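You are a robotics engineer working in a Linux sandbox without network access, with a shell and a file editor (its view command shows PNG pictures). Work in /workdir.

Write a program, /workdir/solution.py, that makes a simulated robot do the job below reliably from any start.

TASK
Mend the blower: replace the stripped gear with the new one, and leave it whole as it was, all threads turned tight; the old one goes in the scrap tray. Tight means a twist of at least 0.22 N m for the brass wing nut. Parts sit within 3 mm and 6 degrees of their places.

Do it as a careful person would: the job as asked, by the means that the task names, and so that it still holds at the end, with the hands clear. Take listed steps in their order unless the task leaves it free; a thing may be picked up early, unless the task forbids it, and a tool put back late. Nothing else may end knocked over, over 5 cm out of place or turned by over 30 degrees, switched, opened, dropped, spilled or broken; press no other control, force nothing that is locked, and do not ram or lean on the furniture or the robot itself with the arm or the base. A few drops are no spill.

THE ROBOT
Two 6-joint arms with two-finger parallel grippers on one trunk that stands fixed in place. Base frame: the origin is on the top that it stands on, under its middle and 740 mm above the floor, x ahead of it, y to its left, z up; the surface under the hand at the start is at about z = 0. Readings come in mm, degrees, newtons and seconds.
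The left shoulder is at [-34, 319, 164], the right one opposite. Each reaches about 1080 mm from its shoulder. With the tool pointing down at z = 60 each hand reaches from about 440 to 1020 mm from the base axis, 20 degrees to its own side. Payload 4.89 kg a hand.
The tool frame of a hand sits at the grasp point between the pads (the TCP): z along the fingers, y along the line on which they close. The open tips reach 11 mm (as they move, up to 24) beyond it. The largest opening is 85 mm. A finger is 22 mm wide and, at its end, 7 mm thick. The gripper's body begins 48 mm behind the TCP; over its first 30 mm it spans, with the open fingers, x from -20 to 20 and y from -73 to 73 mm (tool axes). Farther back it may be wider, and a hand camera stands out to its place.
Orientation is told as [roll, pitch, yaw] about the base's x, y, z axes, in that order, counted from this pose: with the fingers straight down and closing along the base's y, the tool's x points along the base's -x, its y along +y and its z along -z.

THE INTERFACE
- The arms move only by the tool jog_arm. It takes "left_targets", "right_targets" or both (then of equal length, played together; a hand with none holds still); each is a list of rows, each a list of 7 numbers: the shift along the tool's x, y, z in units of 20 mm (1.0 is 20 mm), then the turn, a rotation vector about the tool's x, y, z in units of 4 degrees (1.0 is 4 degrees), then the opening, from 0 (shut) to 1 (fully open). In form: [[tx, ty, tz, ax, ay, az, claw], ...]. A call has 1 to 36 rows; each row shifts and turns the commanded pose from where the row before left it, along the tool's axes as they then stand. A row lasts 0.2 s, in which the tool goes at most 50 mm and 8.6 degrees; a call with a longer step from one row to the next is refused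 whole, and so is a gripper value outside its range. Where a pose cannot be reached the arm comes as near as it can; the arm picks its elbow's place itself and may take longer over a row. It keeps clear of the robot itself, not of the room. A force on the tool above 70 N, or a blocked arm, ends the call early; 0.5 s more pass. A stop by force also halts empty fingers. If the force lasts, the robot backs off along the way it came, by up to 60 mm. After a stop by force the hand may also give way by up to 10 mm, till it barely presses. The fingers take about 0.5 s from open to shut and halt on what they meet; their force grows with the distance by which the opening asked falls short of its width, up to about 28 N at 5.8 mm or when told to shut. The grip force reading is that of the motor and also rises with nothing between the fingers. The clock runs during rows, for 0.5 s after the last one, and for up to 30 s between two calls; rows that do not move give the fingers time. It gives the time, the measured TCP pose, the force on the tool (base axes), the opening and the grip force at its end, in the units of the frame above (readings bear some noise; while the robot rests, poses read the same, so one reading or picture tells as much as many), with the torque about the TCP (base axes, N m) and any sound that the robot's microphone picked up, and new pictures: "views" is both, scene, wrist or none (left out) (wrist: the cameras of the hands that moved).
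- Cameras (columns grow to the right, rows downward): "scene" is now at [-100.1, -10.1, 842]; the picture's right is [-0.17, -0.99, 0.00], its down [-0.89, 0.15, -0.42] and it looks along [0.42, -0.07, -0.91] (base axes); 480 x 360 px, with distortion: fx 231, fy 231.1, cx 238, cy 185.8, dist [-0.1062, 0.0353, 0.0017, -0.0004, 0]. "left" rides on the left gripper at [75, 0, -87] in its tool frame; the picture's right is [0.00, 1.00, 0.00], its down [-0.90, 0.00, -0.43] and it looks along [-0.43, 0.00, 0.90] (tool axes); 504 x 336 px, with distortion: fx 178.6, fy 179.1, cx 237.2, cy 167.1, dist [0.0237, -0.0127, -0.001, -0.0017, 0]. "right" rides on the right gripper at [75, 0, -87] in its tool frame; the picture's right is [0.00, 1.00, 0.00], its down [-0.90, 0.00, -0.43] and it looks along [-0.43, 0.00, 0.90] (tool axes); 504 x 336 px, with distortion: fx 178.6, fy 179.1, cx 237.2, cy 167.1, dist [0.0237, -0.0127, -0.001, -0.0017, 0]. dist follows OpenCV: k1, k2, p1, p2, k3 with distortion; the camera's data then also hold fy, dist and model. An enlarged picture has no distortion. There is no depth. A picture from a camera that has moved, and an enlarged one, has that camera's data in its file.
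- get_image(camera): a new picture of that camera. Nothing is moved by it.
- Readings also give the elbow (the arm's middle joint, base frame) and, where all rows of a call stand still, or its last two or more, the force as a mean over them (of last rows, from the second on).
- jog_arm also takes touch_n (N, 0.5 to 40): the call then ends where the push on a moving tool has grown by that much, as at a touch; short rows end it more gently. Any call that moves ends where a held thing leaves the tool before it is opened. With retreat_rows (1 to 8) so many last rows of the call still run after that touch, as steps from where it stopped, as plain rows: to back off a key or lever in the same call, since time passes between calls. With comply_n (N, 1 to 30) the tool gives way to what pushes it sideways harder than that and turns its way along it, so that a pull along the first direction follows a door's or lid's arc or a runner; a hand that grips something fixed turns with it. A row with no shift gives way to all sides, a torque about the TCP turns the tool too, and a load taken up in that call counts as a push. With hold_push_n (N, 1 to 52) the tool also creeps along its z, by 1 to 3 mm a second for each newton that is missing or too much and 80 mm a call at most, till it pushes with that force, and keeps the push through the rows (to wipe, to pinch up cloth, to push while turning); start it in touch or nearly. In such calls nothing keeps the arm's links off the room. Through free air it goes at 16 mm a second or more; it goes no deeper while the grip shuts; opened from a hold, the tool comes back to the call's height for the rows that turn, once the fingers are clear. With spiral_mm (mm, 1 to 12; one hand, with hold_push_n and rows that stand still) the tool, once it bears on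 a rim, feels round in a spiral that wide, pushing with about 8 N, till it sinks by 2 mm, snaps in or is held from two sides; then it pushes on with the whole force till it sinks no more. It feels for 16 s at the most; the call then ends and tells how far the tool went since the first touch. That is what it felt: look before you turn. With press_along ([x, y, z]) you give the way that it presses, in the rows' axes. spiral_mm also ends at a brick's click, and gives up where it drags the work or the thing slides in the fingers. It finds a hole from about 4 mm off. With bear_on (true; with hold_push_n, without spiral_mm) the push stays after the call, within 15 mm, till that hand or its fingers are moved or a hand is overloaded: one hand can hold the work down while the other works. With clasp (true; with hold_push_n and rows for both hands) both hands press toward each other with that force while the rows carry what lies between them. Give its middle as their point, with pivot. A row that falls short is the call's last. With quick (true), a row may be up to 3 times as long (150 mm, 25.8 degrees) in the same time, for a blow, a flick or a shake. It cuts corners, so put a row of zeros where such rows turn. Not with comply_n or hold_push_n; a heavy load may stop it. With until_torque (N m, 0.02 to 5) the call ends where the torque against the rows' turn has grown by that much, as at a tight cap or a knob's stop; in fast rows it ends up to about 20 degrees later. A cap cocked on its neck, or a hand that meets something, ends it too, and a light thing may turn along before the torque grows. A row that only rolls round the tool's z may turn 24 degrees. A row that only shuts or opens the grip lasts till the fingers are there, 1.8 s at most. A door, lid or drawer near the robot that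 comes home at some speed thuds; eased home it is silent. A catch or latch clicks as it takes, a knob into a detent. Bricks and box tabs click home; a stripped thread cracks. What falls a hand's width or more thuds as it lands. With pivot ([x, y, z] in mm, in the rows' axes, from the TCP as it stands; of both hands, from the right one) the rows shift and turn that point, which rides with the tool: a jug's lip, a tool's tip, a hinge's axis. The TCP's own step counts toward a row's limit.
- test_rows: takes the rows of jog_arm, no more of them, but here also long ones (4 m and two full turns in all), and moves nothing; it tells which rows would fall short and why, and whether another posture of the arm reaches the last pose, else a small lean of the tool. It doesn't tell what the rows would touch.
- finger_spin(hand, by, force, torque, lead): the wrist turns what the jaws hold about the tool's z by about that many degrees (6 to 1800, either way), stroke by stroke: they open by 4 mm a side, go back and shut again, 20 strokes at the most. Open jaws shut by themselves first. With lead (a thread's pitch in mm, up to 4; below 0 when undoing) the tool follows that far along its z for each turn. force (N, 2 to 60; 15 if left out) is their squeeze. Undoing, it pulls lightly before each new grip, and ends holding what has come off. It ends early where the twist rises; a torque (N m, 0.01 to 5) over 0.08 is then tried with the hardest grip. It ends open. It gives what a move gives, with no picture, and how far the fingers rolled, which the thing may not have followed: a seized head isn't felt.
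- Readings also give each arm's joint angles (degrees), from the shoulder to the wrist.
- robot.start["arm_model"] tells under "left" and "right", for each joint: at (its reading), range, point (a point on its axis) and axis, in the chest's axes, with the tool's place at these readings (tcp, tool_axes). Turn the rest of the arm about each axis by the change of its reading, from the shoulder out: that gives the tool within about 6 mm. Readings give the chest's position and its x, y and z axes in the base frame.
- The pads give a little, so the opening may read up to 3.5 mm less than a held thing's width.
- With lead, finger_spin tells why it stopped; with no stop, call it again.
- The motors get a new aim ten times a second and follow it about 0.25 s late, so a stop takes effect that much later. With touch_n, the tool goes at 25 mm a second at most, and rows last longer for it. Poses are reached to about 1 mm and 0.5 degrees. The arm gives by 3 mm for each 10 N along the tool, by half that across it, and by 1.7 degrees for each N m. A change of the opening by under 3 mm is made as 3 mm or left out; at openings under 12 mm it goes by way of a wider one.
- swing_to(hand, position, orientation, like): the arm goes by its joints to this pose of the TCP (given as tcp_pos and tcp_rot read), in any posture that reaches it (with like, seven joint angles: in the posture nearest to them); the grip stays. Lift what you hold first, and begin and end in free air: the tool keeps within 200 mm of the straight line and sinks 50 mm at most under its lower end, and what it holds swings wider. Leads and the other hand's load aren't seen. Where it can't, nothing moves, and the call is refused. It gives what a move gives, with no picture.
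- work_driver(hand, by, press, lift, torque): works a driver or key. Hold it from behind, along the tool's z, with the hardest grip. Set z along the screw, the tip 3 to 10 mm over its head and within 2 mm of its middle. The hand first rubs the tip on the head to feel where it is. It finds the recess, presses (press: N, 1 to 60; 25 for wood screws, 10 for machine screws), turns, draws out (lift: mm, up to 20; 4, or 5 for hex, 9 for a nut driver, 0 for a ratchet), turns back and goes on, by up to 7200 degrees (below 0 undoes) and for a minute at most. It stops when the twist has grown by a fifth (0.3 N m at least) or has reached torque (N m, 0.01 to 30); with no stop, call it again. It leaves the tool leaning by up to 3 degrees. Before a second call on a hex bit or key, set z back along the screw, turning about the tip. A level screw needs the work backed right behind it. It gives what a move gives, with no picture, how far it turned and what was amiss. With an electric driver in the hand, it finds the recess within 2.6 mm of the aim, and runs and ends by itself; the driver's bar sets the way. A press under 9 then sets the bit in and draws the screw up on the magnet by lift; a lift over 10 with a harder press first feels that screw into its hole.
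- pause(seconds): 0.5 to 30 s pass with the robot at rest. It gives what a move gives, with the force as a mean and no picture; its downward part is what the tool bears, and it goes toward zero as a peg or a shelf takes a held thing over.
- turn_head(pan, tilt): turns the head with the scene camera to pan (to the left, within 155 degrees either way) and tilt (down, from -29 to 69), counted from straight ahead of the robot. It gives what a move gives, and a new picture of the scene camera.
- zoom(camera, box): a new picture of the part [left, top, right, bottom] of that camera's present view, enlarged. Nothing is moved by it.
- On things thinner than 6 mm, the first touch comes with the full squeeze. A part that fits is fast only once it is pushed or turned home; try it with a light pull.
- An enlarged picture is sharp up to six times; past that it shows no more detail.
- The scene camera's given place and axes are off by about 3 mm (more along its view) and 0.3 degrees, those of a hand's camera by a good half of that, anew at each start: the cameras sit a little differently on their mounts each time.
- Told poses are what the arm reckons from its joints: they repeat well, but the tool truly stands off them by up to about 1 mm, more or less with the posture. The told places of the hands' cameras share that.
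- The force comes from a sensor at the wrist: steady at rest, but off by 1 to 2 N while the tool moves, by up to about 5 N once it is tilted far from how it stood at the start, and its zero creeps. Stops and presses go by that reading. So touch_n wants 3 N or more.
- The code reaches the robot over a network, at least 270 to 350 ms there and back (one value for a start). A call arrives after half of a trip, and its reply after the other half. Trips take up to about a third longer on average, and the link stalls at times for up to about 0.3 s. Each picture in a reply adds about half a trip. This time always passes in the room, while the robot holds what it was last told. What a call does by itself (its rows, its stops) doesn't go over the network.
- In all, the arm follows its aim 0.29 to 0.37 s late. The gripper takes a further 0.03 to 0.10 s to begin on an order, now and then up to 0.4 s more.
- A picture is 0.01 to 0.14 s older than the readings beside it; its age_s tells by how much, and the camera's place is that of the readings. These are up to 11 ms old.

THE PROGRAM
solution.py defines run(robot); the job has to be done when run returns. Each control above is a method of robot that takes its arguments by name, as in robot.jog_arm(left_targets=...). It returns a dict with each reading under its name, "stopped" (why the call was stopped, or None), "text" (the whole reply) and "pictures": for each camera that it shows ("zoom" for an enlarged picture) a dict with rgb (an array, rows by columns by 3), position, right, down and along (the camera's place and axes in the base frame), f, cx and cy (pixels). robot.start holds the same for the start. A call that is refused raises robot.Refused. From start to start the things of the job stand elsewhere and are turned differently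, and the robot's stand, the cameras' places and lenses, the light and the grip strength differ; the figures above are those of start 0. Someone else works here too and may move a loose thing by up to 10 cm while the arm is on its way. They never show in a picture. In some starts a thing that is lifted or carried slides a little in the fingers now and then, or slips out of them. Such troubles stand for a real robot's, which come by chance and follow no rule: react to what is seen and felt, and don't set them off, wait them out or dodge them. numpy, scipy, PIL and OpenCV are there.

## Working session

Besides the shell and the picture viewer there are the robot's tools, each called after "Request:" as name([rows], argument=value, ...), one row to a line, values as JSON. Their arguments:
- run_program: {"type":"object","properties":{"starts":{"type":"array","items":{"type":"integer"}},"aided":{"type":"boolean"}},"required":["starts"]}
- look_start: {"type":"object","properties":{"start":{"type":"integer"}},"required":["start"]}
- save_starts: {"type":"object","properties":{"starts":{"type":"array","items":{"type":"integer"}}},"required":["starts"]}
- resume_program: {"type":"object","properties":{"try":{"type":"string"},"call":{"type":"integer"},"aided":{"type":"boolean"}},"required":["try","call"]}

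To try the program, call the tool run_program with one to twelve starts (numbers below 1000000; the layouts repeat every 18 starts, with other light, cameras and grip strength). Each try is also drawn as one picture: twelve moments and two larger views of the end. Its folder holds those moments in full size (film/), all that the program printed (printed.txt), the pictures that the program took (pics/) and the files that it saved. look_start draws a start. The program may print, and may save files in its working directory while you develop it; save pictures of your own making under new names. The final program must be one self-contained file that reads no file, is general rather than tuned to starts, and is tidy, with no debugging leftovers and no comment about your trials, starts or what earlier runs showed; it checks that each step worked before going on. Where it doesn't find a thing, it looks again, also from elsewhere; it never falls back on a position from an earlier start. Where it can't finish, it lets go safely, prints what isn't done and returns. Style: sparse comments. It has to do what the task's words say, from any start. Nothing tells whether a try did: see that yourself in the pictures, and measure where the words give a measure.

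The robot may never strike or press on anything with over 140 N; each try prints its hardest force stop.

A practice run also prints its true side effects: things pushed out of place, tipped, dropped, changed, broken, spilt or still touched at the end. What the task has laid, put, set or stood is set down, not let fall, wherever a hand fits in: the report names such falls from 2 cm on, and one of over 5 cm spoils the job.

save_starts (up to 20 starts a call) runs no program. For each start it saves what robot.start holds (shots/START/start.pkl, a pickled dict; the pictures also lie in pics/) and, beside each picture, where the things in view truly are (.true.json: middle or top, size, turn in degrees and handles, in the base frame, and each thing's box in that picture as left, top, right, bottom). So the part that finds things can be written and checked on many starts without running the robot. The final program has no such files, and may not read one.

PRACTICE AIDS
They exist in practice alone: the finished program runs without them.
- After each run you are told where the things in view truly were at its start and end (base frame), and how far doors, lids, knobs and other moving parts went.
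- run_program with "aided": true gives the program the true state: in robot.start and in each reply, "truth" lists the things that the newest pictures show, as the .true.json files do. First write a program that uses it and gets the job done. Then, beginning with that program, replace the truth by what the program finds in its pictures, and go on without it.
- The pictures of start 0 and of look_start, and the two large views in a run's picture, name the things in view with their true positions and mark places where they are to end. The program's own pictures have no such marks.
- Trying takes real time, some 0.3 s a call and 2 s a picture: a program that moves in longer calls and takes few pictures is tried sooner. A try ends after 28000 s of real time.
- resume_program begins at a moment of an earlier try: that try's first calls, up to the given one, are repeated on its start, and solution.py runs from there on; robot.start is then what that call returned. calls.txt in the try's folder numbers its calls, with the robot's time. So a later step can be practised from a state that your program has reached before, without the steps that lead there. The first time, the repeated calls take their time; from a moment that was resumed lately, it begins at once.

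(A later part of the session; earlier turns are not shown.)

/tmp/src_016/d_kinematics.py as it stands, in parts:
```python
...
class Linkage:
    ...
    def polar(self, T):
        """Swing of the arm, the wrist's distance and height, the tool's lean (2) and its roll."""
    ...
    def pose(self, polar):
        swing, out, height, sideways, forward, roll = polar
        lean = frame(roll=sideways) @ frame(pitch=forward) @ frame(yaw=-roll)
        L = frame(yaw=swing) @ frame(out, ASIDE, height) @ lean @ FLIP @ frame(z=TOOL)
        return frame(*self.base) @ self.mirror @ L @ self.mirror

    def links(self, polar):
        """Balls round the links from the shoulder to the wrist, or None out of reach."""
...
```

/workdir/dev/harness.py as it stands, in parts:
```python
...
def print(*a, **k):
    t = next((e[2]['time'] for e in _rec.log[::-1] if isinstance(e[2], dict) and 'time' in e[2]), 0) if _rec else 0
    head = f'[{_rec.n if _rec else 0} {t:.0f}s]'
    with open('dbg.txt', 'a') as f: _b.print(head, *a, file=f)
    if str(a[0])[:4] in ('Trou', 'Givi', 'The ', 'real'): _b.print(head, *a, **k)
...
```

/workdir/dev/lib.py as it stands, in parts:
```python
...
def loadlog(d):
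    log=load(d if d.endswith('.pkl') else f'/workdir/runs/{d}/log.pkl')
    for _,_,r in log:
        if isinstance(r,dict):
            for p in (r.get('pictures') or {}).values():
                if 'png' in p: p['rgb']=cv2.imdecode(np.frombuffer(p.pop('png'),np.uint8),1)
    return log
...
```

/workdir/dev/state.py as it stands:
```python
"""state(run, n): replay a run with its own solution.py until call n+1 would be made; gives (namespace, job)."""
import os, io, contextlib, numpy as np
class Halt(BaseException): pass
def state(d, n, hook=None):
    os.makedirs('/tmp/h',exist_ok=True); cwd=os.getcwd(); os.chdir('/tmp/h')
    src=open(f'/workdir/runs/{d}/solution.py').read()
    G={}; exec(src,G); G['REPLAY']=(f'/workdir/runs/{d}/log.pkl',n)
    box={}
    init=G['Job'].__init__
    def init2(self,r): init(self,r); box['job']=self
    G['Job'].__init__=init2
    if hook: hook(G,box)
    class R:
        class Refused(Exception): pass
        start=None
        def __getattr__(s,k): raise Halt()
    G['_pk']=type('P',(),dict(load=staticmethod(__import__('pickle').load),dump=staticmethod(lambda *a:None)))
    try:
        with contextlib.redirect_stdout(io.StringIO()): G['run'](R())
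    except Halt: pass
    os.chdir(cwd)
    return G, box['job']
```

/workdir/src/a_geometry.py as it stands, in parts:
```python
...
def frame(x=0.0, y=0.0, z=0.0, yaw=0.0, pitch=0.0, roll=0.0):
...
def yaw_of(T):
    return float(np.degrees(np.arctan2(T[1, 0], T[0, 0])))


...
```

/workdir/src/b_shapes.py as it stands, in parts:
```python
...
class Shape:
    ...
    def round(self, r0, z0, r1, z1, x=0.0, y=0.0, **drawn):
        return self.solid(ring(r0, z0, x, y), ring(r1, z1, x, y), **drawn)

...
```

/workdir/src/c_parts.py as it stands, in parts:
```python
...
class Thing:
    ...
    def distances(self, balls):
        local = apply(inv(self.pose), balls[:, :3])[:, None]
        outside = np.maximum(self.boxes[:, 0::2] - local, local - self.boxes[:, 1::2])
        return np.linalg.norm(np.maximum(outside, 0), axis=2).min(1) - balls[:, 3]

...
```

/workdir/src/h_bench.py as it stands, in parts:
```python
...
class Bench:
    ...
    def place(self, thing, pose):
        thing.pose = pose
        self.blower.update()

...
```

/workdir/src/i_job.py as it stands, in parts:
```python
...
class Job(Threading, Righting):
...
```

Request:
run_program(starts=[4,7,14,16], aided=true)

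```text
start 4: the program ran to its end; ended at 726 s after 265 calls; force stops 0; side effects: none; picture: runs/018_start4/film.png
truly, at the start (base frame, mm): blower housing middle [328.0, 147.0, 58.0], turned -144.0 degrees; new gear middle [214.0, -368.0, 13.0], turned -89.0 degrees; crank wheel middle [263.0, 108.0, 97.0], turned -144.0 degrees; gear cover middle [293.0, 130.0, 92.0], turned -144.0 degrees; hand crank middle [228.0, 83.0, 153.0], turned -144.0 degrees; brass wing nut middle [310.0, 142.0, 113.0], turned -144.0 degrees; scrap tray top [327.0, 420.0, 4.0], turned -90.0 degrees; leaflet middle [645.0, -163.0, 133.0], turned -94.0 degrees; scrap tray middle [327.0, 420.0, 12.0], turned -90.0 degrees
truly, at the end (base frame, mm): blower housing middle [328.0, 148.0, 58.0], turned -144.0 degrees; fan pinion middle [340.0, 164.0, 67.0], turned -144.0 degrees; new gear middle [309.0, 142.0, 67.0], turned 97.0 degrees; crank wheel middle [263.0, 109.0, 97.0], turned -144.0 degrees; gear cover middle [101.0, 219.0, 10.0], turned -120.0 degrees; hand crank middle [421.0, -60.0, 28.0], turned -150.0 degrees; brass wing nut middle [581.0, 159.0, 11.0], turned 120.0 degrees; stripped gear middle [327.0, 399.0, 17.0], turned -104.0 degrees; scrap tray top [327.0, 420.0, 4.0], turned -90.0 degrees
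[164 377s] Trouble DROP new gear [-0.  0. 99.]
[166 380s] Trouble: the new gear has slipped out.
[177 400s] Trouble: the new gear lies where the fingers cannot take it.
[188 438s] Trouble: the new gear lies where the fingers cannot take it.
[199 478s] Trouble: the new gear lies where the fingers cannot take it.
[219 561s] Trouble: the new gear is not where it was.
[230 582s] Trouble: the new gear lies where the fingers cannot take it.
[241 620s] Trouble: the new gear lies where the fingers cannot take it.
[252 660s] Trouble: the new gear lies where the fingers cannot take it.
[263 699s] Trouble: the new gear lies where the fingers cannot take it.
[263 699s] Giving up, as the new gear lies where the fingers cannot take it. Not done: put on the new gear, put on the cover, tighten the wing nut, put on the crank.
[265 726s] real 992 cpu 204

start 7: the program ran to its end; ended at 1088 s after 282 calls; force stops 0; side effects: blower idler worn was dropped, not set down; picture: runs/018_start7/film.png
truly, at the start (base frame, mm): blower housing middle [197.0, -184.0, 58.0], turned -77.0 degrees; new gear middle [265.0, -528.0, 13.0], turned -92.0 degrees; gear cover middle [199.0, -222.0, 92.0], turned -77.0 degrees; hand crank middle [217.0, -301.0, 153.0], turned -77.0 degrees; brass wing nut middle [194.0, -203.0, 113.0], turned -77.0 degrees; scrap tray top [177.0, 270.0, 4.0], turned -90.0 degrees; leaflet middle [500.0, -444.0, 133.0], turned -98.0 degrees
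truly, at the end (base frame, mm): blower housing middle [197.0, -184.0, 58.0], turned -77.0 degrees; fan pinion middle [186.0, -166.0, 67.0], turned -77.0 degrees; new gear middle [265.0, -528.0, 13.0], turned -92.0 degrees; crank wheel middle [207.0, -259.0, 97.0], turned -77.0 degrees; gear cover middle [481.0, 180.0, 10.0], turned 0.0 degrees; hand crank middle [401.0, -80.0, 28.0], turned -30.0 degrees; brass wing nut middle [366.0, 16.0, 11.0], turned -117.0 degrees; stripped gear middle [178.0, 273.0, 17.0], turned -110.0 degrees; scrap tray top [177.0, 270.0, 4.0], turned -90.0 degrees
truly, parts that move: brown box inner wall turns from 90 (shut) to 0 (open) degrees: -0 at the start, -0 to -0 on the way, -0 at the end; brown box wall top turns from 90 (shut) to 0 (open) degrees: -0 at the start, -0 to -0 on the way, -0 at the end; brown box front wall turns from 90 (shut) to 0 (open) degrees: -0 at the start, -0 to -0 on the way, -0 at the end; brown box right front ear turns from 90 (shut) to 0 (open) degrees: -0 at the start, -0 to -0 on the way, -0 at the end
[83 201s] Trouble DROP wing nut [-176.  215.  100.]
[85 204s] Trouble: the wing nut has slipped out.
[111 267s] Trouble DROP cover [-313.  344.    5.]
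[144 335s] Trouble DROP stripped gear [-469.   87.   75.]
[146 338s] Trouble: the stripped gear has slipped out.
[157 358s] Trouble: the stripped gear lies where the fingers cannot take it.
[168 410s] Trouble: the stripped gear lies where the fingers cannot take it.
[193 540s] Trouble: the stripped gear is not where it was.
[256 804s] Trouble: the stripped gear lies where the fingers cannot take it.
[264 904s] Trouble: the stripped gear lies where the fingers cannot take it.
[274 1029s] Trouble: the right hand did not arrive: stopped in row 8 (right hand): the arm was blocked (upper arm on something outside); the commanded pose is now the measured one.
[277 1048s] Trouble: the right hand did not arrive: stopped in row 2 (right hand): the arm was blocked (upper arm on something outside); the commanded pose is now the measured one.
[280 1082s] Trouble: the right hand did not arrive: stopped in row 2 (right hand): the arm was blocked (upper arm on something outside); the commanded pose is now the measured one.
[280 1082s] Giving up, as the right hand did not arrive: stopped in row 2 (right hand): the arm was blocked (upper arm on something outside); the commanded pose is now the measured one. Not done: scrap the stripped gear, put on the new gear, put on the cover, tighten the wing nut, put on the crank.
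[282 1088s] real 4381 cpu 3187

start 14: the program ran to its end; ended at 720 s after 315 calls; force stops 0; side effects: none; picture: runs/018_start14/film.png
truly, at the start (base frame, mm): blower housing middle [182.0, -194.0, 58.0], turned -36.0 degrees; new gear middle [292.0, -302.0, 13.0], turned -85.0 degrees; crank wheel middle [239.0, -244.0, 97.0], turned -36.0 degrees; gear cover middle [209.0, -222.0, 92.0], turned -36.0 degrees; hand crank middle [274.0, -269.0, 153.0], turned -36.0 degrees; brass wing nut middle [193.0, -210.0, 113.0], turned -36.0 degrees; scrap tray top [277.0, 370.0, 4.0], turned -90.0 degrees; leaflet middle [556.0, -351.0, 133.0], turned -102.0 degrees
truly, at the end (base frame, mm): blower housing middle [182.0, -194.0, 58.0], turned -36.0 degrees; fan pinion middle [162.0, -188.0, 67.0], turned -36.0 degrees; new gear middle [192.0, -210.0, 67.0], turned -76.0 degrees; crank wheel middle [239.0, -244.0, 97.0], turned -36.0 degrees; gear cover middle [209.0, -223.0, 92.0], turned -36.0 degrees; hand crank middle [274.0, -270.0, 153.0], turned -36.0 degrees; brass wing nut middle [193.0, -210.0, 112.0], turned -73.0 degrees; stripped gear middle [277.0, 348.0, 17.0], turned -30.0 degrees; scrap tray top [277.0, 370.0, 4.0], turned -90.0 degrees
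[41 75s] Trouble DROP crank [ 43. 223.   7.]
[158 362s] Trouble: the new gear is not where it was.
[313 714s] The blower is mended.
[315 720s] real 1026 cpu 49

start 16: the program ran to its end; ended at 1670 s after 513 calls; force stops 0; side effects: none; picture: runs/018_start16/film.png
truly, at the start (base frame, mm): blower housing middle [191.0, -200.0, 58.0], turned -35.0 degrees; new gear middle [364.0, -338.0, 13.0], turned -76.0 degrees; crank wheel middle [250.0, -248.0, 97.0], turned -35.0 degrees; gear cover middle [219.0, -227.0, 92.0], turned -35.0 degrees; hand crank middle [285.0, -273.0, 153.0], turned -35.0 degrees; brass wing nut middle [203.0, -215.0, 113.0], turned -35.0 degrees; scrap tray top [272.0, 75.0, 4.0], turned -147.0 degrees; leaflet middle [591.0, -277.0, 133.0], turned -105.0 degrees; scrap tray middle [272.0, 75.0, 12.0], turned -147.0 degrees
truly, at the end (base frame, mm): blower housing middle [191.0, -200.0, 58.0], turned -35.0 degrees; crank wheel middle [250.0, -249.0, 97.0], turned -34.0 degrees; gear cover middle [219.0, -227.0, 92.0], turned -35.0 degrees; hand crank middle [286.0, -272.0, 153.0], turned -34.0 degrees; brass wing nut middle [203.0, -216.0, 112.0], turned -65.0 degrees; stripped gear middle [252.0, 64.0, 17.0], turned -47.0 degrees; scrap tray top [272.0, 75.0, 4.0], turned -147.0 degrees
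truly, parts that move: brown box left front ear turns from 90 (shut) to 0 (open) degrees: -0 at the start, -0 to -0 on the way, -0 at the end; brown box inner wall turns from 90 (shut) to 0 (open) degrees: -0 at the start, -0 to -0 on the way, -0 at the end; brown box wall top turns from 90 (shut) to 0 (open) degrees: -0 at the start, -0 to -0 on the way, -0 at the end
[93 232s] Trouble DROP wing nut [ 77. 340.  70.]
[95 235s] Trouble: the wing nut has slipped out.
[179 429s] Trouble: the cover has slipped out.
[300 741s] Trouble: the crank has slipped out.
[388 1160s] Trouble: the crank has slipped out.
[511 1663s] The blower is mended.
[513 1670s] real 2124 cpu 482
```

```bash
cd /workdir; sed -n '/DROP new gear/,$p' runs/018_start4/dbg.txt | cut -c1-260 | head -24; echo; sed -n '/DROP stripped/,$p' runs/018_start7/dbg.txt | grep -v ranks | cut -c1-220 | head -90
```

```text
[164 377s] Trouble DROP new gear [-0.  0. 99.]
[166 380s] Trouble: the new gear has slipped out.
[169 386s]   go left [311. 142. 290.] [ 27. 350. 368.  -0.   0.  -0.] 2 290
[172 389s]   go left [297. 154. 223.] [ 26. 330. 301.  -0.   0. -80.] 2 291
[175 393s]   go left [297. 154. 223.] [ 26. 330. 301.  -0.   0.  80.] 2 223
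[177 400s]     ranks [0.44 0.44 0.45 0.55 0.47 0.52 0.56 0.54 0.55 0.48 0.44 0.44 0.45 0.44 0.45 0.56 0.56 0.45 0.29 0.45 0.55 0.46 0.44 0.55]
[177 400s] inspect new gear [311. 149.   0.] -> [310. 142.  54.] tilt 180 0.56
[177 400s] truth new gear err [  0.8   0.4 -13.4] {'centre': [309.0, 142.0, 67.0], 'size': [49.0, 49.0, 25.0], 'yaw': 97.0, 'tilt': 0, 'foot_top_z': [54.0, 79.0]}
[177 400s] file new gear seated False stands False free False [   0.   -1.   12. -177.  -33.    0.]
[177 400s] Trouble: the new gear lies where the fingers cannot take it.
[180 425s]   go left [310. 142. 290.] [ 27. 349. 368.  -0.   0.  -0.] 2 290
[183 428s]   go left [296. 154. 223.] [ 26. 330. 301.  -0.   0. -80.] 2 290
[186 432s]   go left [296. 154. 223.] [ 26. 330. 301.  -0.   0.  80.] 2 223
[188 438s]     ranks [0.44 0.46 0.54 0.53 0.45 0.45 0.46 0.44 0.45 0.46 0.54 0.45 0.54 0.44 0.53 0.45 0.45 0.55 0.45 0.44 0.55 0.53 0.45 0.29]
[188 438s] inspect new gear [310. 148.   0.] -> [310. 142.  54.] tilt 180 0.55
[188 438s] truth new gear err [  0.9   0.4 -13.2] {'centre': [309.0, 142.0, 67.0], 'size': [49.0, 49.0, 25.0], 'yaw': 97.0, 'tilt': 0, 'foot_top_z': [54.0, 79.0]}
[188 438s] file new gear seated False stands False free False [ -0.  -1.  12. 177.  33.  -0.]
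[188 438s] Trouble: the new gear lies where the fingers cannot take it.
[191 464s]   go left [310. 142. 290.] [ 27. 349. 368.  -0.   0.  -0.] 2 290
[194 468s]   go left [297. 155. 223.] [ 26. 329. 301.  -0.   0. -80.] 2 290
[197 472s]   go left [297. 155. 223.] [ 26. 329. 301.  -0.   0.  80.] 2 223
[199 478s]     ranks [0.46 0.55 0.45 0.47 0.54 0.47 0.47 0.56 0.54 0.45 0.53 0.45 0.48 0.46 0.47 0.54 0.28 0.45 0.45 0.45 0.54 0.54 0.55 0.45]
[199 478s] inspect new gear [311. 150.   0.] -> [310. 142.  54.] tilt 180 0.56
[199 478s] truth new gear err [  0.9   0.5 -13.4] {'centre': [309.0, 142.0, 67.0], 'size': [49.0, 49.0, 25.0], 'yaw': 97.0, 'tilt': 0, 'foot_top_z': [54.0, 79.0]}

[144 335s] Trouble DROP stripped gear [-469.   87.   75.]
[146 338s] Trouble: the stripped gear has slipped out.
[149 344s]   go right [177. 274. 290.] [ 69. 691. 368.  -0.   0.  -0.] 2 290
[152 346s]   go right [205. 365. 133.] [ 70. 787. 211.  -0.   0. -80.] 2 290
[155 351s]   go right [205. 365. 133.] [ 70. 787. 211.  -0.   0.  50.] 4 240
[157 358s] inspect stripped gear [ 47. 489.   0.] -> [ 42. 455.  35.] tilt 38 0.24
[157 358s] truth stripped gear err [-136.2  182.5   18.4] {'centre': [178.0, 273.0, 17.0], 'size': [49.0, 49.0, 25.0], 'yaw': -110.0, 'tilt': 0, 'foot_top_z': [4.0, 29.0]}
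[157 358s] file stripped gear seated False stands False free True [-672.    2.  -28.   17.  -38.   77.]
[157 358s] Trouble: the stripped gear lies where the fingers cannot take it.
[160 394s]   go right [ 92. 355. 290.] [ 78. 765. 368.  -0.   0.  -0.] 4 330
[163 398s]   go right [200. 343. 133.] [ 70. 764. 211.  -0.   0. -80.] 4 291
[166 403s]   go right [200. 343. 133.] [ 70. 764. 211.  -0.   0.  50.] 4 180
[168 410s] inspect stripped gear [ 47. 457.   0.] -> [ 57. 423.  57.] tilt 42 0.24
[168 410s] truth stripped gear err [-121.   149.7   39.7] {'centre': [178.0, 273.0, 17.0], 'size': [49.0, 49.0, 25.0], 'yaw': -110.0, 'tilt': 0, 'foot_top_z': [4.0, 29.0]}
[168 410s] file stripped gear seated False stands False free True [-634.    9.   -6.    9.  -44.   70.]
[168 410s] Trouble: the stripped gear lies where the fingers cannot take it.
[171 446s]   go right [107. 373. 290.] [ 77. 783. 368.  -0.   0.  -0.] 4 290
[174 450s]   go right [170. 309. 133.] [ 71. 725. 211.  -0.   0. -80.] 4 290
[177 455s]   go right [170. 259. 133.] [ 70. 675. 211.  -0.   0.  80.] 2 133
[179 461s] inspect stripped gear [ 69. 419.   0.] -> [ 81. 407.  36.] tilt 128 0.07
[180 461s]   go right [201. 386. 133.] [ 71. 808. 211.  -0.   0. -80.] 4 180
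[183 479s]   go right [251. 386. 133.] [ 67. 818. 211.  -0.   0.  80.] 4 180
[185 486s] inspect stripped gear [157. 504.   0.] -> [162. 503.  22.] tilt 66 0.19
[185 486s] truth stripped gear err [-16.  229.9   5.3] {'centre': [178.0, 273.0, 17.0], 'size': [49.0, 49.0, 25.0], 'yaw': -110.0, 'tilt': 0, 'foot_top_z': [4.0, 29.0]}
[185 486s] file stripped gear seated False stands False free True [-684.  120.  -37.  -54.  -45.   66.]
[185 486s] pinch stripped gear left [52.5  0. ] 43 13 hope 27 grip 7 cost 59
[186 486s]   go right [  36. -255.  685.] [ 45. 100. 763.  -0.   0.  -0.] 2 685
[188 522s]   go left [175. 516. 111.] [-75. 309.  94. -18.  50. -23.] 2 686
[193 540s]   pinched stripped gear 43.3 0.0 [-0.5 -0.5 -0.4] [-0.31  0.78 -0.5  -0.12  0.1  -0.36]
[193 540s] Trouble: the stripped gear is not where it was.
[196 546s]   go left [164. 504. 290.] [-129.    1.  368.   -0.    0.    0.] 4 290
[199 551s]   go left [258. 537. 133.] [-66. 187. 211.  -0.   0. -80.] 4 330
[202 559s]   go left [258. 537. 133.] [-66. 187. 211.  -0.   0.  80.] 2 133
[204 565s] inspect stripped gear [262. 546.   0.] -> [255. 532.  53.] tilt 106 0.09
[205 565s]   go left [346. 497. 133.] [-42. 265. 211.  -0.   0. -80.] 4 330
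[209 586s]   go left [346. 447. 133.] [-33. 255. 211.  -0.   0.  80.] 2 133
[211 592s] inspect stripped gear [359. 502.   0.] -> [354. 502.  22.] tilt 81 0.13
[212 592s]   go left [-191.  460.  133.] [157. 216. 211.  -0.   0. -80.] 2 133
[216 615s]   go left [-191.  410.  133.] [146. 212. 211.  -0.   0.  80.] 2 133
[218 622s] inspect stripped gear [-64. 462.   0.] -> [-26. 459.  57.] tilt 115 0.09
[219 622s]   go left [-105.  272.  133.] [101. 176. 211.  -0.   0. -80.] 2 133
[222 637s]   go left [-105.  272.  133.] [101. 176. 211.  -0.   0.  80.] 4 180
[224 644s] inspect stripped gear [-134.  256.    0.] -> [-134.  267.   23.] tilt 65 0.08
[225 644s]   go left [262. 548. 133.] [-66. 198. 211.  -0.   0. -80.] 2 133
[228 662s]   go left [312. 448. 133.] [-38. 215. 211.  -0.   0.  80.] 2 133
[230 668s] inspect stripped gear [162. 498.   0.] -> [164. 487.  55.] tilt 65 0.08
[231 668s]   go left [ 36. 254. 685.] [ 45. 100. 763.  -0.   0.  -0.] 2 685
[234 686s]   go left [183. 624. 133.] [-93. 197. 211.  -0.   0. -80.] 4 685
[237 694s]   go left [183. 624. 133.] [-93. 197. 211.  -0.   0.  80.] 2 133
[239 701s] inspect stripped gear [ 90. 493.   0.] -> [ 87. 470.  29.] tilt 48 0.06
[240 701s]   go left [  88. -256.  133.] [ 76. 663. 211.  -0.   0. -80.] 4 330
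[246 733s]   go left [  88. -206.  133.] [ 75. 612. 211.  -0.   0.  80.] 4 180
[248 742s] inspect stripped gear [  -8. -370.    0.] -> [ -14. -357.   56.] tilt 40 0.11
[249 742s]   go left [ 198. -397.  133.] [ 71. 818. 211.  -0.   0. -80.] 4 240
[251 760s] inspect stripped gear [ 106. -569.    0.] -> [ 117. -551.   12.] tilt 140 0.01
[252 760s]   go left [ 36. 254. 685.] [ 45. 100. 763.  -0.   0.  -0.] 2 685
[254 796s]   go right [ 431. -493.  133.] [-32. 353. 211.  -0.   0. -20.] 4 684
[256 804s] inspect stripped gear [ 452. -721.    0.] -> [ 422. -689.   54.] tilt 68 0.25
[256 804s] truth stripped gear err [ 244.2 -961.9   36.7] {'centre': [178.0, 273.0, 17.0], 'size': [49.0, 49.0, 25.0], 'yaw': -110.0, 'tilt': 0, 'foot_top_z': [4.0, 29.0]}
[256 804s] file stripped gear seated False stands False free True [520. 126.  -6.  70. -22.  74.]
[256 804s] Trouble: the stripped gear lies where the fingers cannot take it.
[259 840s]   go right [ 422. -489.  290.] [-32. 344. 368.  -0.   0.  -0.] 4 290
[261 870s] inspect stripped gear [ 458. -740.    0.] -> [ 422. -689.   54.] tilt 68 0.0
[261 870s] inspect stripped gear [ 172. -723.    0.] -> [ 422. -689.   54.] tilt 68 0.0
[262 870s]   go right [ 426. -486.  133.] [-31. 347. 211.  -0.   0. -20.] 4 291
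[264 904s] inspect stripped gear [ 426. -686.    0.] -> [ 437. -686.   24.] tilt 112 0.52
[264 904s] truth stripped gear err [ 258.5 -958.8    7.3] {'centre': [178.0, 273.0, 17.0], 'size': [49.0, 49.0, 25.0], 'yaw': -110.0, 'tilt': 0, 'foot_top_z': [4.0, 29.0]}
[264 904s] file stripped gear seated False stands False free True [ 530.  119.  -26. -115.    8.   37.]
[264 904s] Trouble: the stripped gear lies where the fingers cannot take it.
[267 940s]   go right [ 487. -536.  290.] [-33. 421. 368.  -0.   0.  -0.] 4 290
[269 961s] inspect stripped gear [ 222. -721.    0.] -> [ 437. -686.   24.] tilt 112 0.0
[270 961s]   go right [ 432. -489.  133.] [-31. 354. 211.  -0.   0. -20.] 6 330
[272 996s] inspect stripped gear [ 432. -689.    0.] -> [ 440. -694.   21.] tilt 112 0.54
[272 996s] truth stripped gear err [ 261.7 -967.3    4.1] {'centre': [178.0, 273.0, 17.0], 'size': [49.0, 49.0, 25.0], 'yaw': -110.0, 'tilt': 0, 'foot_top_z': [4.0, 29.0]}
[272 996s] file stripped gear seated False stands False free True [ 538.  121.  -29. -115.   16.   41.]
[272 996s] pinch stripped gear right [45. 15.] 43 13 hope 77 grip 19 cost 106
[273 996s]   go right [ 452. -705.  115.] [-46. 648. 116. -16.  45. -37.] 4 240
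[274 1029s] Trouble: the right hand did not arrive: stopped in row 8 (right hand): the arm was blocked (upper arm on something outside); the commanded pose is now the measured one.
[275 1030s] pinch stripped gear right [-45. -15.] 43 13 hope 75 grip 19 cost 111
[276 1030s]   go right [ 452. -705.  115.] [-46. 648. 116. -16.  45. 143.] 4 330
[277 1048s] Trouble: the right hand did not arrive: stopped in row 2 (right hand): the arm was blocked (upper arm on something outside); the commanded pose is now the measured one.
[278 1050s] pinch stripped gear right [60. 30.] 43 13 hope 81 grip 36 cost 131
[279 1050s]   go right [ 451. -707.  113.] [-46. 690.  54. -25.  62. -44.] 4 247
[280 1082s] Trouble: the right hand did not arrive: stopped in row 2 (right hand): the arm was blocked (upper arm on something outside); the commanded pose is now the measured one.
[280 1082s] Giving up, as the right hand did not arrive: stopped in row 2 (right hand): the arm was blocked (upper arm on something outside); the commanded pose is now the measured one. Not done: scrap the stripped gear,
[281 1082s]   go right [  36. -255.  685.] [ 45. 100. 763.  -0.   0.  -0.] 4 685
[282 1088s] real 4381 cpu 3187
```

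View /workdir/runs/018_start7/film.png

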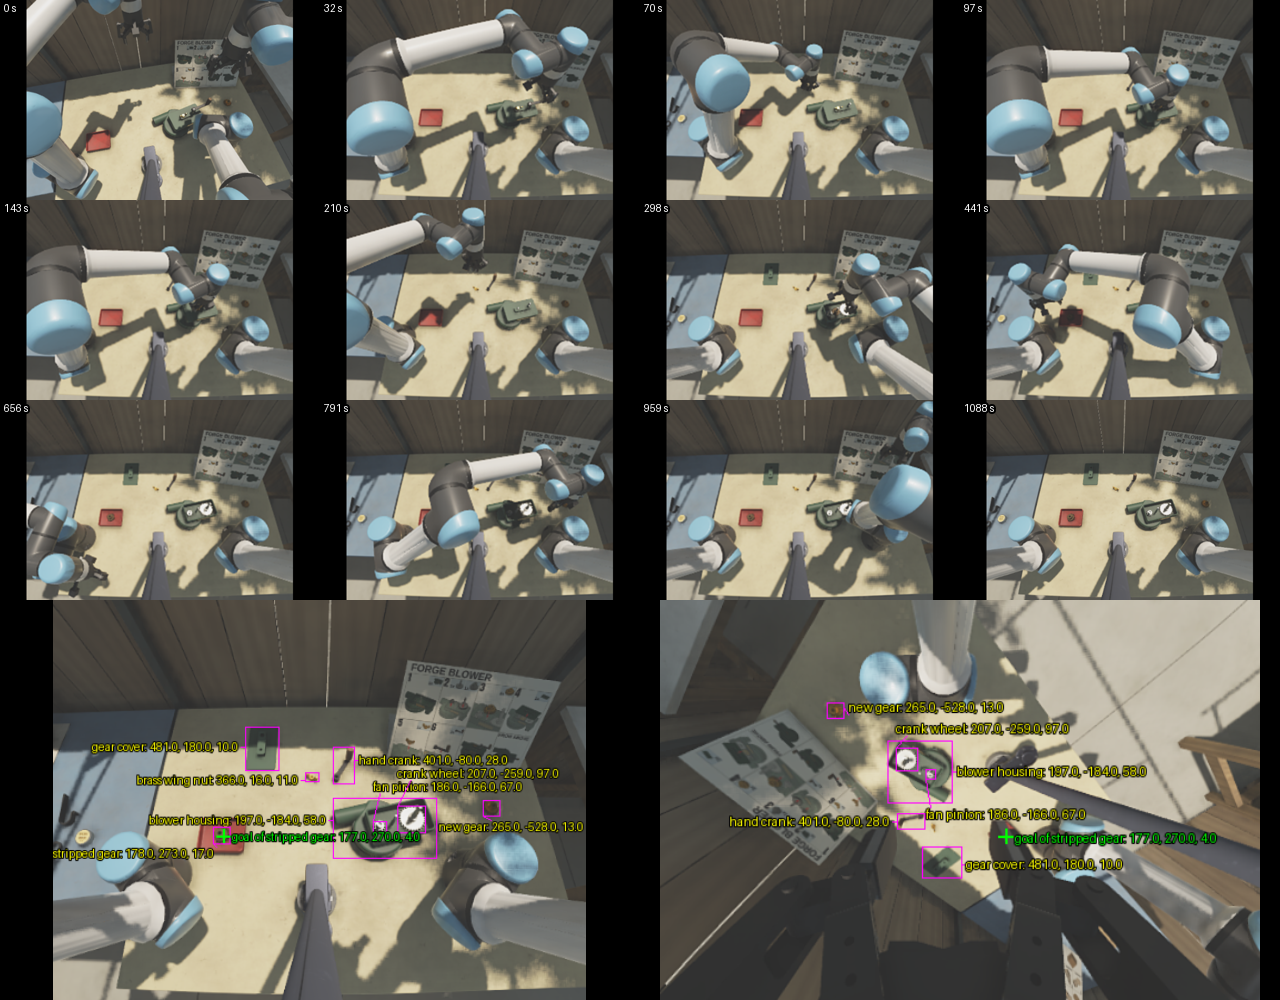

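```bash
cd /workdir/dev && python - <<'EOF'
from lib import *
L=loadlog('018_start7')
for n in range(270,283):
    name,k,r=L[n]
    if isinstance(r,dict) and 'right_tcp_pos' in r: print(n,name,len(k.get('right_targets',[])),np.array(r['right_tcp_pos']),np.array(r['right_tcp_rot']),np.array(r['right_joint angles']),np.array(r['right_elbow']),np.array(r['right_ft_force']),r['stopped'])
    else: print(n,name,len(k.get('right_targets',[])),(r['text'][:200] if isinstance(r,dict) else r))
from state import state
G,J=state('018_start7',274)
a=J.arms[1]
for t in J.things: print(t.name, np.round(t.pose[:3,3]), round(yaw_of(t.pose)))
p=a.polar(a.at); print(p); lk=a.links(p)
for t in J.things: print(t.name, np.round(t.distances(lk)))
print(np.round(lk[:14]))
EOF
ls ../runs/018_start7/film
```

```text
Still running in the background as job /tmp/bash_jobs.1000/09cbebeae0a9 (pid 5999).
```

```bash
cat /tmp/bash_jobs.1000/09cbebeae0a9/stdout; kill -- -5999; cd /workdir/dev && python - <<'EOF'
from lib import *
L=loadlog('018_start7')
for n in range(270,283):
    name,k,r=L[n]
    if isinstance(r,dict) and 'right_tcp_pos' in r: print(n,name,len(k.get('right_targets',[])),np.array(r['right_tcp_pos']),np.array(r['right_tcp_rot']),np.array(r['right_joint angles']),np.array(r['right_elbow']),np.array(r['right_ft_force']),r['stopped'])
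    else: print(n,name,len(k.get('right_targets',[])),(r['text'][:200] if isinstance(r,dict) else r))
class R:
    Refused=Exception; start=L[0][2]
J=Job(R); a=J.arms[1]
J.place(J.blower,frame(194,-203,0,-77)); J.leaflet.pose=frame(500,-444,0,-8)@frame(-96.5)
for n in (274,277,280):
    J.link.readings=L[n][2]; p=a.polar(a.at); lk=a.links(p); print(np.round(p))
    print('blower',np.round(J.blower.distances(lk))); print('leaflet',np.round(J.leaflet.distances(lk)))
EOF
```

```text
270 test_rows 10 every row is in reach
271 jog_arm 17 [ 432.7 -489.5  132. ] [ -0.3  -0.2 -11.5] [-31.1 -10.6   0.  132.7 122.4  90.2 -19.6] [  -4.1 -373.   582. ] [-0.1  0.   1.1] None
272 zoom 0 4.29 times; it has an f, cx and cy of its own
273 test_rows 11 every row is in reach
274 jog_arm 20 [ 441.4 -564.2  251.5] [  1.6  15.9 -11.3] [-36.7  -3.4   0.  104.9  86.4  95.3 -24.4] [  43.8 -399.1  587.9] [-0.3  0.   0.4] stopped in row 8 (right hand): the arm was blocked (upper arm on something outside); the commanded pose is now the measured one
275 jog_arm 1 [ 441.4 -564.2  251.9] [  1.6  15.9 -11.4] [-36.7  -3.4   0.  104.9  86.3  95.3 -24.3] [  43.8 -399.1  587.9] [-0.2  0.2  0.6] None
276 test_rows 18 every row is in reach
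277 jog_arm 35 [ 441.5 -565.8  256.5] [  0.9  16.3 -14.6] [-36.8  -3.2   0.  104.   85.3  95.2 -21.4] [  45.  -399.8  588.1] [-1.1 -0.2  1.5] stopped in row 2 (right hand): the arm was blocked (upper arm on something outside); the commanded pose is now the measured one
278 jog_arm 1 [ 441.6 -565.6  256.2] [  0.9  16.2 -14.7] [-36.8  -3.3   0.  104.1  85.4  95.2 -21.3] [  45.  -399.8  588.1] [-1.   0.   1.6] stopped in row 1 (right hand): the arm was blocked (upper arm on something outside); the commanded pose is now the measured one
279 test_rows 8 every row is in reach
280 jog_arm 15 [ 440.8 -566.   257. ] [  0.9  16.7 -14.9] [-36.9  -3.1   0.  103.8  84.8  95.3 -21.1] [  46.  -401.1  588. ] [0.  0.3 0.6] stopped in row 2 (right hand): the arm was blocked (upper arm on something outside); the commanded pose is now the measured one
281 test_rows 15 every row is in reach
282 jog_arm 19 [  33.6 -255.4  680.7] [-0.3 -0.3 44.9] [ 46.4 -21.    0.   43.8  23.1  90.3   1.4] [ -49.9 -525.1  560.8] [1.  1.1 0.7] None
[-37. 455. 320.  -5.  15. -26.]
blower [ 61.  34.   2.  58. 109. 165. 223. 282. 341. 401. 393. 409. 435. 442. 435. 434. 438. 446. 459. 476. 497. 478. 456. 448. 475. 506.]
leaflet [282. 263. 243. 287. 317. 347. 377. 407. 437. 473. 462. 491. 522. 499. 458. 418. 379. 340. 303. 267. 233. 220. 200. 210. 178. 155.]
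[-37. 457. 325.  -5.  15. -23.]
blower [ 61.  34.   2.  57. 108. 165. 223. 282. 341. 401. 393. 409. 435. 443. 437. 436. 441. 450. 464. 481. 502. 484. 462. 454. 481. 511.]
leaflet [282. 262. 243. 286. 316. 346. 376. 406. 436. 471. 461. 490. 521. 498. 458. 419. 380. 342. 305. 270. 237. 223. 204. 214. 182. 159.]
[-37. 458. 325.  -6.  16. -23.]
blower [ 61.  34.   2.  57. 108. 164. 223. 281. 341. 401. 393. 409. 435. 443. 437. 437. 441. 451. 465. 482. 503. 485. 463. 456. 482. 512.]
leaflet [282. 262. 242. 286. 316. 346. 375. 405. 435. 470. 460. 489. 520. 497. 457. 418. 379. 341. 305. 270. 237. 223. 204. 215. 183. 159.]
```

```bash
cd /workdir && grep -v -e '  go ' -e stroke -e twist -e ' sight ' -e ' held ' -e pull runs/018_start16/dbg.txt | sed -n '/DROP/,$p' | cut -c1-200 | head -90; grep -e inspect -e truth -e 'file ' -e ranks runs/018_start7/dbg.txt | head -5 | cut -c1-200
```

```text
[93 232s] Trouble DROP wing nut [ 77. 340.  70.]
[95 235s] Trouble: the wing nut has slipped out.
[106 255s]     ranks [0.42 0.25 0.41 0.   0.42 0.42 0.42 0.42 0.42 0.42 0.   0.21 0.42 0.24 0.42 0.24 0.42 0.   0.18 0.   0.   0.29 0.   0.28]
[106 255s] inspect wing nut [459.  18.   0.] -> [458.  20.  12.] tilt 4 0.42
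[106 255s] truth wing nut err [-0.6  0.2  0.8] {'centre': [459.0, 20.0, 11.0], 'size': [42.0, 19.0, 21.0], 'yaw': 60.0, 'tilt': 0, 'foot_top_z': [0.0, 21.0]}
[106 255s] file wing nut seated False stands True free True [  77.  339. -109.   -4.    0.   95.]
[106 255s] choose cover None ('left', 0, 0, 0)
[113 280s]   gripped cover 26.0 [0.  0.1 0.4] [-0.06  0.    0.01] [ 0.29  0.02  0.23 -0.01 -0.26 -0.13]
[121 301s]   laid cover 0.9
[124 305s] choose stripped gear scrap tray ('left', 0, 0, 0)
[132 326s]   gripped stripped gear 24.0 [1.2 1.1 0.6] [ 0.02 -0.03  0.02] [-0.13 -0.11 -0.27  0.3  -0.   -0.19]
[141 348s]   in tray 1.0
[144 352s] choose new gear blower ('left', 280, 0, 1)
[154 372s]   gripped new gear 24.0 [0.  0.1 0.1] [-0.04  0.07  0.  ] [ 0.13 -0.11  0.24  0.08  0.35  0.11]
[162 391s]   lowered new gear 3.95 [ 1.2 -0.6 -2.1] [-0.11  0.05  0.01] [-0.15  0.17 -3.95 -0.15  0.25  0.09]
[163 393s]   push 0 {} [ 2.4 -0.9  7.1] None
[164 395s]   lowered new gear 3.95 [ 0.5 -0.6 -1.5] [-0.05  0.01  0.01] [ 0.05  0.28 -3.95 -0.05  0.05  0.09]
[166 401s]   lowered new gear 2.75 [ 0.4  0.2 -1.7] [-0.05  0.05  0.  ] [-0.66  0.15 -2.75 -0.24  0.75 -0.6 ]
[170 406s]   on blower new gear [ 0.2   0.19  0.44 -0.12 -0.07 74.56] 0.35
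[170 406s] choose cover blower ('left', 0, 0, 0)
[178 427s]   gripped cover 26.0 [-0.2  0.6  0.1] [-0.16 -0.21  0.03] [ 0.41  0.3   0.07 -0.22 -0.39 -0.27]
[179 429s] Trouble: the cover has slipped out.
[190 448s]     ranks [0.69 0.69 0.69 0.69 0.69 0.69 0.69 0.58 0.58 0.58 0.58 0.58 0.58 0.58 0.58 0.69 0.69 0.69 0.69 0.69 0.69 0.69 0.69 0.69]
[190 448s] inspect cover [501. 221.   0.] -> [500. 222.  11.] tilt 0 0.69
[190 448s] truth cover err [-0.1 -0.6  1.1] {'centre': [500.0, 223.0, 10.0], 'size': [172.0, 96.0, 20.0], 'yaw': -2.0, 'tilt': 0, 'foot_top_z': [0.0, 20.0]}
[190 448s] file cover seated False stands True free True [-23. 518. -81.  -0.  -0.  33.]
[190 448s] choose cover blower ('left', 0, 0, 0)
[198 484s]   gripped cover 26.0 [-0.3  0.5  1. ] [-0.12 -0.41  0.03] [-0.6   0.07 -0.14 -0.32  0.14  0.16]
[209 509s]   lowered cover 1.04 [ 0.3  0.1 -2.4] [-0.04  0.04  0.02] [ 0.01  0.5  -1.03 -0.03 -0.23  0.06]
[213 512s]   on blower cover [ 0.03  0.12  0.48  0.    0.12 -0.03] 0.69
[213 512s] choose wing nut blower ('left', 270, 0, 6)
[223 533s]   gripped wing nut 41.6 [-0.2  0.   0.2] [-0.03 -0.03  0.01] [ 0.41  0.19  0.45  0.21  0.09 -0.09]
[233 552s]   lowered wing nut -0.42 [-2.   0.2  0.6] [-0.1   0.08  0.03] [-0.74 -0.26  0.41 -0.24 -0.14 -0.19]
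[237 556s]   on blower wing nut [-0.01 -0.33 -0.06 -1.18 -0.19  0.29] 0.7
[237 556s] choose wing nut None ('left', 270, 0, 6)
[241 560s]   on blower wing nut [-0.17 -0.16  0.21 -1.07 -0.24  0.35] 0.68
[245 574s]   gripped wing nut 41.6 [-2.4  2.6  0.8] [0.05 0.14 0.01] [-0.67 -0.66 -0.59 -0.08  0.   -0.22]
[288 717s]   on blower wing nut [  0.18  -0.63  -8.56  -1.06  -1.13 -29.24] 0.6
[288 717s] choose crank blower ('left', 0, 0, 1)
[296 736s]   gripped crank 20.0 [ 0.2 -0.1  0.7] [-0.01 -0.02  0.01] [ 0.13 -0.32  0.36  0.08  0.04  0.09]
[300 741s] Trouble: the crank has slipped out.
[311 761s]     ranks [0.3  0.3  0.31 0.3  0.28 0.22 0.27 0.21 0.26 0.27 0.25 0.28 0.26 0.24 0.12 0.28 0.3  0.3  0.12 0.25 0.3  0.26 0.28 0.14]
[311 761s] inspect crank [371. -51.   0.] -> [335. -73.  17.] tilt 90 0.31
[320 801s]     ranks [0.16 0.14 0.18 0.21 0.12 0.   0.23 0.17 0.19 0.14 0.   0.16 0.18 0.   0.1  0.19 0.19 0.   0.1  0.18 0.16 0.   0.18 0.16]
[320 801s] inspect crank [ 549. -675.    0.] -> [ 491. -638.   25.] tilt 86 0.23
[327 840s]     ranks [0.04 0.04 0.05 0.05 0.05 0.04 0.04 0.05 0.04 0.04 0.04 0.04 0.03 0.04 0.06 0.03 0.04 0.05 0.03 0.05 0.03 0.05 0.04 0.05]
[327 840s] inspect crank [ 407. -169.    0.] -> [ 450. -189.   34.] tilt 136 0.06
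[336 879s]     ranks [0.   0.01 0.03 0.02 0.01 0.03 0.02 0.01 0.01 0.02 0.01 0.   0.02 0.01 0.   0.07 0.01 0.01 0.   0.   0.   0.   0.01 0.02]
[336 879s] inspect crank [ 205. -552.    0.] -> [ 195. -551.   59.] tilt 92 0.07
[342 913s]     ranks [0.   0.   0.16 0.08 0.05 0.09 0.26 0.1  0.09 0.12 0.   0.   0.09 0.21 0.25 0.14 0.1  0.13 0.21 0.15 0.09 0.05 0.   0.04]
[342 913s] inspect crank [  58. -534.    0.] -> [  51. -522.   59.] tilt 97 0.26
[349 953s]     ranks [0.   0.   0.1  0.   0.   0.16 0.   0.   0.   0.   0.   0.   0.   0.13 0.2  0.   0.2  0.   0.11 0.   0.18 0.2  0.   0.1 ]
[349 953s] inspect crank [213. 531.   0.] -> [181. 525.  22.] tilt 95 0.2
[355 980s]     ranks [0.12 0.2  0.11 0.09 0.   0.09 0.1  0.   0.05 0.   0.08 0.06 0.07 0.   0.   0.04 0.04 0.06 0.05 0.09 0.06 0.04 0.04 0.  ]
[355 980s] inspect crank [ 65. 525.   0.] -> [108. 540.  12.] tilt 83 0.2
[366 1030s]     ranks [0.08 0.08 0.13 0.18 0.   0.03 0.07 0.07 0.15 0.09 0.06 0.19 0.2  0.07 0.16 0.07 0.14 0.07 0.12 0.11 0.04 0.12 0.   0.18]
[366 1030s] inspect crank [ 277. -188.    0.] -> [ 282. -216.   98.] tilt 37 0.2
[374 1080s]     ranks [0.16 0.   0.2  0.   0.13 0.15 0.   0.   0.   0.   0.   0.13 0.2  0.17 0.16 0.   0.1  0.05 0.17 0.22 0.1  0.15 0.12 0.14]
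[374 1080s] inspect crank [ 461. -679.    0.] -> [ 490. -647.   42.] tilt 10 0.22
[381 1114s]     ranks [0.09 0.07 0.08 0.   0.09 0.1  0.04 0.05 0.08 0.09 0.04 0.05 0.07 0.08 0.05 0.   0.05 0.06 0.07 0.09 0.03 0.07 0.04 0.05]
[381 1114s] inspect crank [ -27. -584.    0.] -> [  57. -505.   50.] tilt 16 0.1
[381 1114s] truth crank err [ 85.3 175.6 -80.2] {'centre': [250.0, -249.0, 97.0], 'size': [74.0, 74.0, 86.0], 'yaw': -34.0, 'tilt': 0, 'foot_top_z': [54.0, 141.0]}
[381 1114s] file crank seated False stands False free True [ -69.  156. -111.   76.   60.   64.]
[381 1114s] pinch crank right [-37.5   0. ] 24 13 hope 14 grip 4 cost 29
[387 1158s]   pinched crank 23.6 22.0 [0.6 0.2 1.6] [-0.73  0.57 -0.43 -0.02  0.2  -0.16]
[388 1160s] Trouble: the crank has slipped out.
[399 1181s]     ranks [0.15 0.   0.18 0.16 0.16 0.15 0.   0.   0.18 0.   0.17 0.19 0.23 0.19 0.19 0.15 0.16 0.   0.14 0.   0.   0.23 0.   0.23]
[399 1181s] inspect crank [382. -67.   0.] -> [340. -83.  16.] tilt 91 0.23
[405 1212s]     ranks [0.14 0.   0.15 0.   0.21 0.   0.   0.14 0.   0.   0.   0.   0.14 0.   0.   0.   0.   0.   0.   0.   0.   0.15 0.   0.  ]
[405 1212s] inspect crank [241. 541.   0.] -> [295. 507.  27.] tilt 119 0.21
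[411 1242s]     ranks [0.14 0.16 0.13 0.19 0.13 0.13 0.14 0.11 0.11 0.25 0.13 0.14 0.16 0.18 0.14 0.11 0.13 0.   0.16 0.   0.16 0.11 0.09 0.17]
[411 1242s] inspect crank [369. -49.   0.] -> [342. -84.  13.] tilt 106 0.25
[420 1280s]     ranks [0.01 0.01 0.03 0.01 0.   0.01 0.01 0.02 0.   0.02 0.   0.01 0.03 0.01 0.02 0.05 0.02 0.01 0.01 0.01 0.02 0.04 0.   0.01]
[420 1280s] inspect crank [ 205. -548.    0.] -> [ 184. -557.   48.] tilt 52 0.05
[426 1316s]     ranks [0.   0.   0.   0.07 0.   0.14 0.   0.   0.1  0.   0.   0.   0.17 0.   0.07 0.09 0.09 0.1  0.2  0.05 0.22 0.22 0.   0.19]
[426 1316s] inspect crank [  56. -537.    0.] -> [  45. -531.   55.] tilt 122 0.22
[433 1356s]     ranks [0.   0.   0.   0.   0.12 0.14 0.   0.14 0.1  0.   0.   0.   0.17 0.   0.22 0.15 0.   0.   0.   0.09 0.   0.   0.07 0.  ]
[433 1356s] inspect crank [220. 536.   0.] -> [182. 534.  18.] tilt 108 0.22
[439 1388s]     ranks [0.14 0.09 0.18 0.   0.12 0.05 0.09 0.   0.05 0.09 0.   0.09 0.07 0.08 0.   0.05 0.11 0.   0.06 0.   0.1  0.   0.08 0.11]
[439 1388s] inspect crank [ 64. 526.   0.] -> [107. 541.  14.] tilt 86 0.18
[452 1449s]     ranks [0.09 0.09 0.06 0.07 0.05 0.09 0.   0.05 0.05 0.07 0.06 0.06 0.07 0.06 0.07 0.07 0.06 0.07 0.08 0.05 0.06 0.03 0.05 0.05]
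[452 1449s] inspect crank [ -25. -582.    0.] -> [  61. -507.   45.] tilt 13 0.09
[459 1487s]     ranks [0.16 0.09 0.14 0.16 0.17 0.16 0.17 0.18 0.22 0.17 0.18 0.18 0.   0.   0.12 0.14 0.19 0.13 0.16 0.16 0.1  0.14 0.2  0.21]
[459 1487s] inspect crank [ 465. -678.    0.] -> [ 459. -641.   69.] tilt 88 0.22
[465 1521s]     ranks [0.   0.11 0.18 0.   0.07 0.   0.   0.19 0.   0.07 0.11 0.   0.08 0.17 0.17 0.17 0.14 0.   0.   0.12 0.11 0.14 0.2  0.14]
[465 1521s] inspect crank [ 641. -665.    0.] -> [ 573. -646.   38.] tilt 115 0.2
[469 1554s] truth crank err [ 92.3 165.2 -84.1] {'centre': [250.0, -249.0, 97.0], 'size': [74.0, 74.0, 86.0], 'yaw': -34.0, 'tilt': 0, 'foot_top_z': [54.0, 141.0]}
[469 1554s] file crank seated False stands False free True [ -61.  157. -104.   91.   64.   50.]
[469 1554s] pinch crank left [52.5  0. ] 22 13 hope 27 grip 3 cost 42
[474 1572s]   pinched crank 22.4 22.0 [-2.   0.3  2.5] [-0.77  0.06 -1.03 -0.32 -0.1  -0.06]
[96 223s]     ranks [0.55 0.55 0.55 0.55 0.   0.18 0.55 0.55 0.55 0.55 0.3  0.55 0.2  0.   0.   0.2  0.   0.55 0.22 0.18 0.   0.55 0.   0.3 ]
[96 223s] inspect wing nut [362.  22.   0.] -> [365.  17.  10.] tilt 2 0.55
[96 223s] truth wing nut err [-0.7  0.9 -1.2] {'centre': [366.0, 16.0, 11.0], 'size': [42.0, 19.0, 21.0], 'yaw': -117.0, 'tilt': 0, 'foot_top_z': [0.0, 21.0]}
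[96 223s] file wing nut seated False stands True free True [-176.  216. -111.    2.   -1.  141.]
[157 358s]     ranks [0.03 0.02 0.   0.   0.   0.01 0.   0.01 0.   0.   0.   0.01 0.   0.   0.   0.01 0.18 0.01 0.03 0.   0.   0.01 0.   0.24]
```

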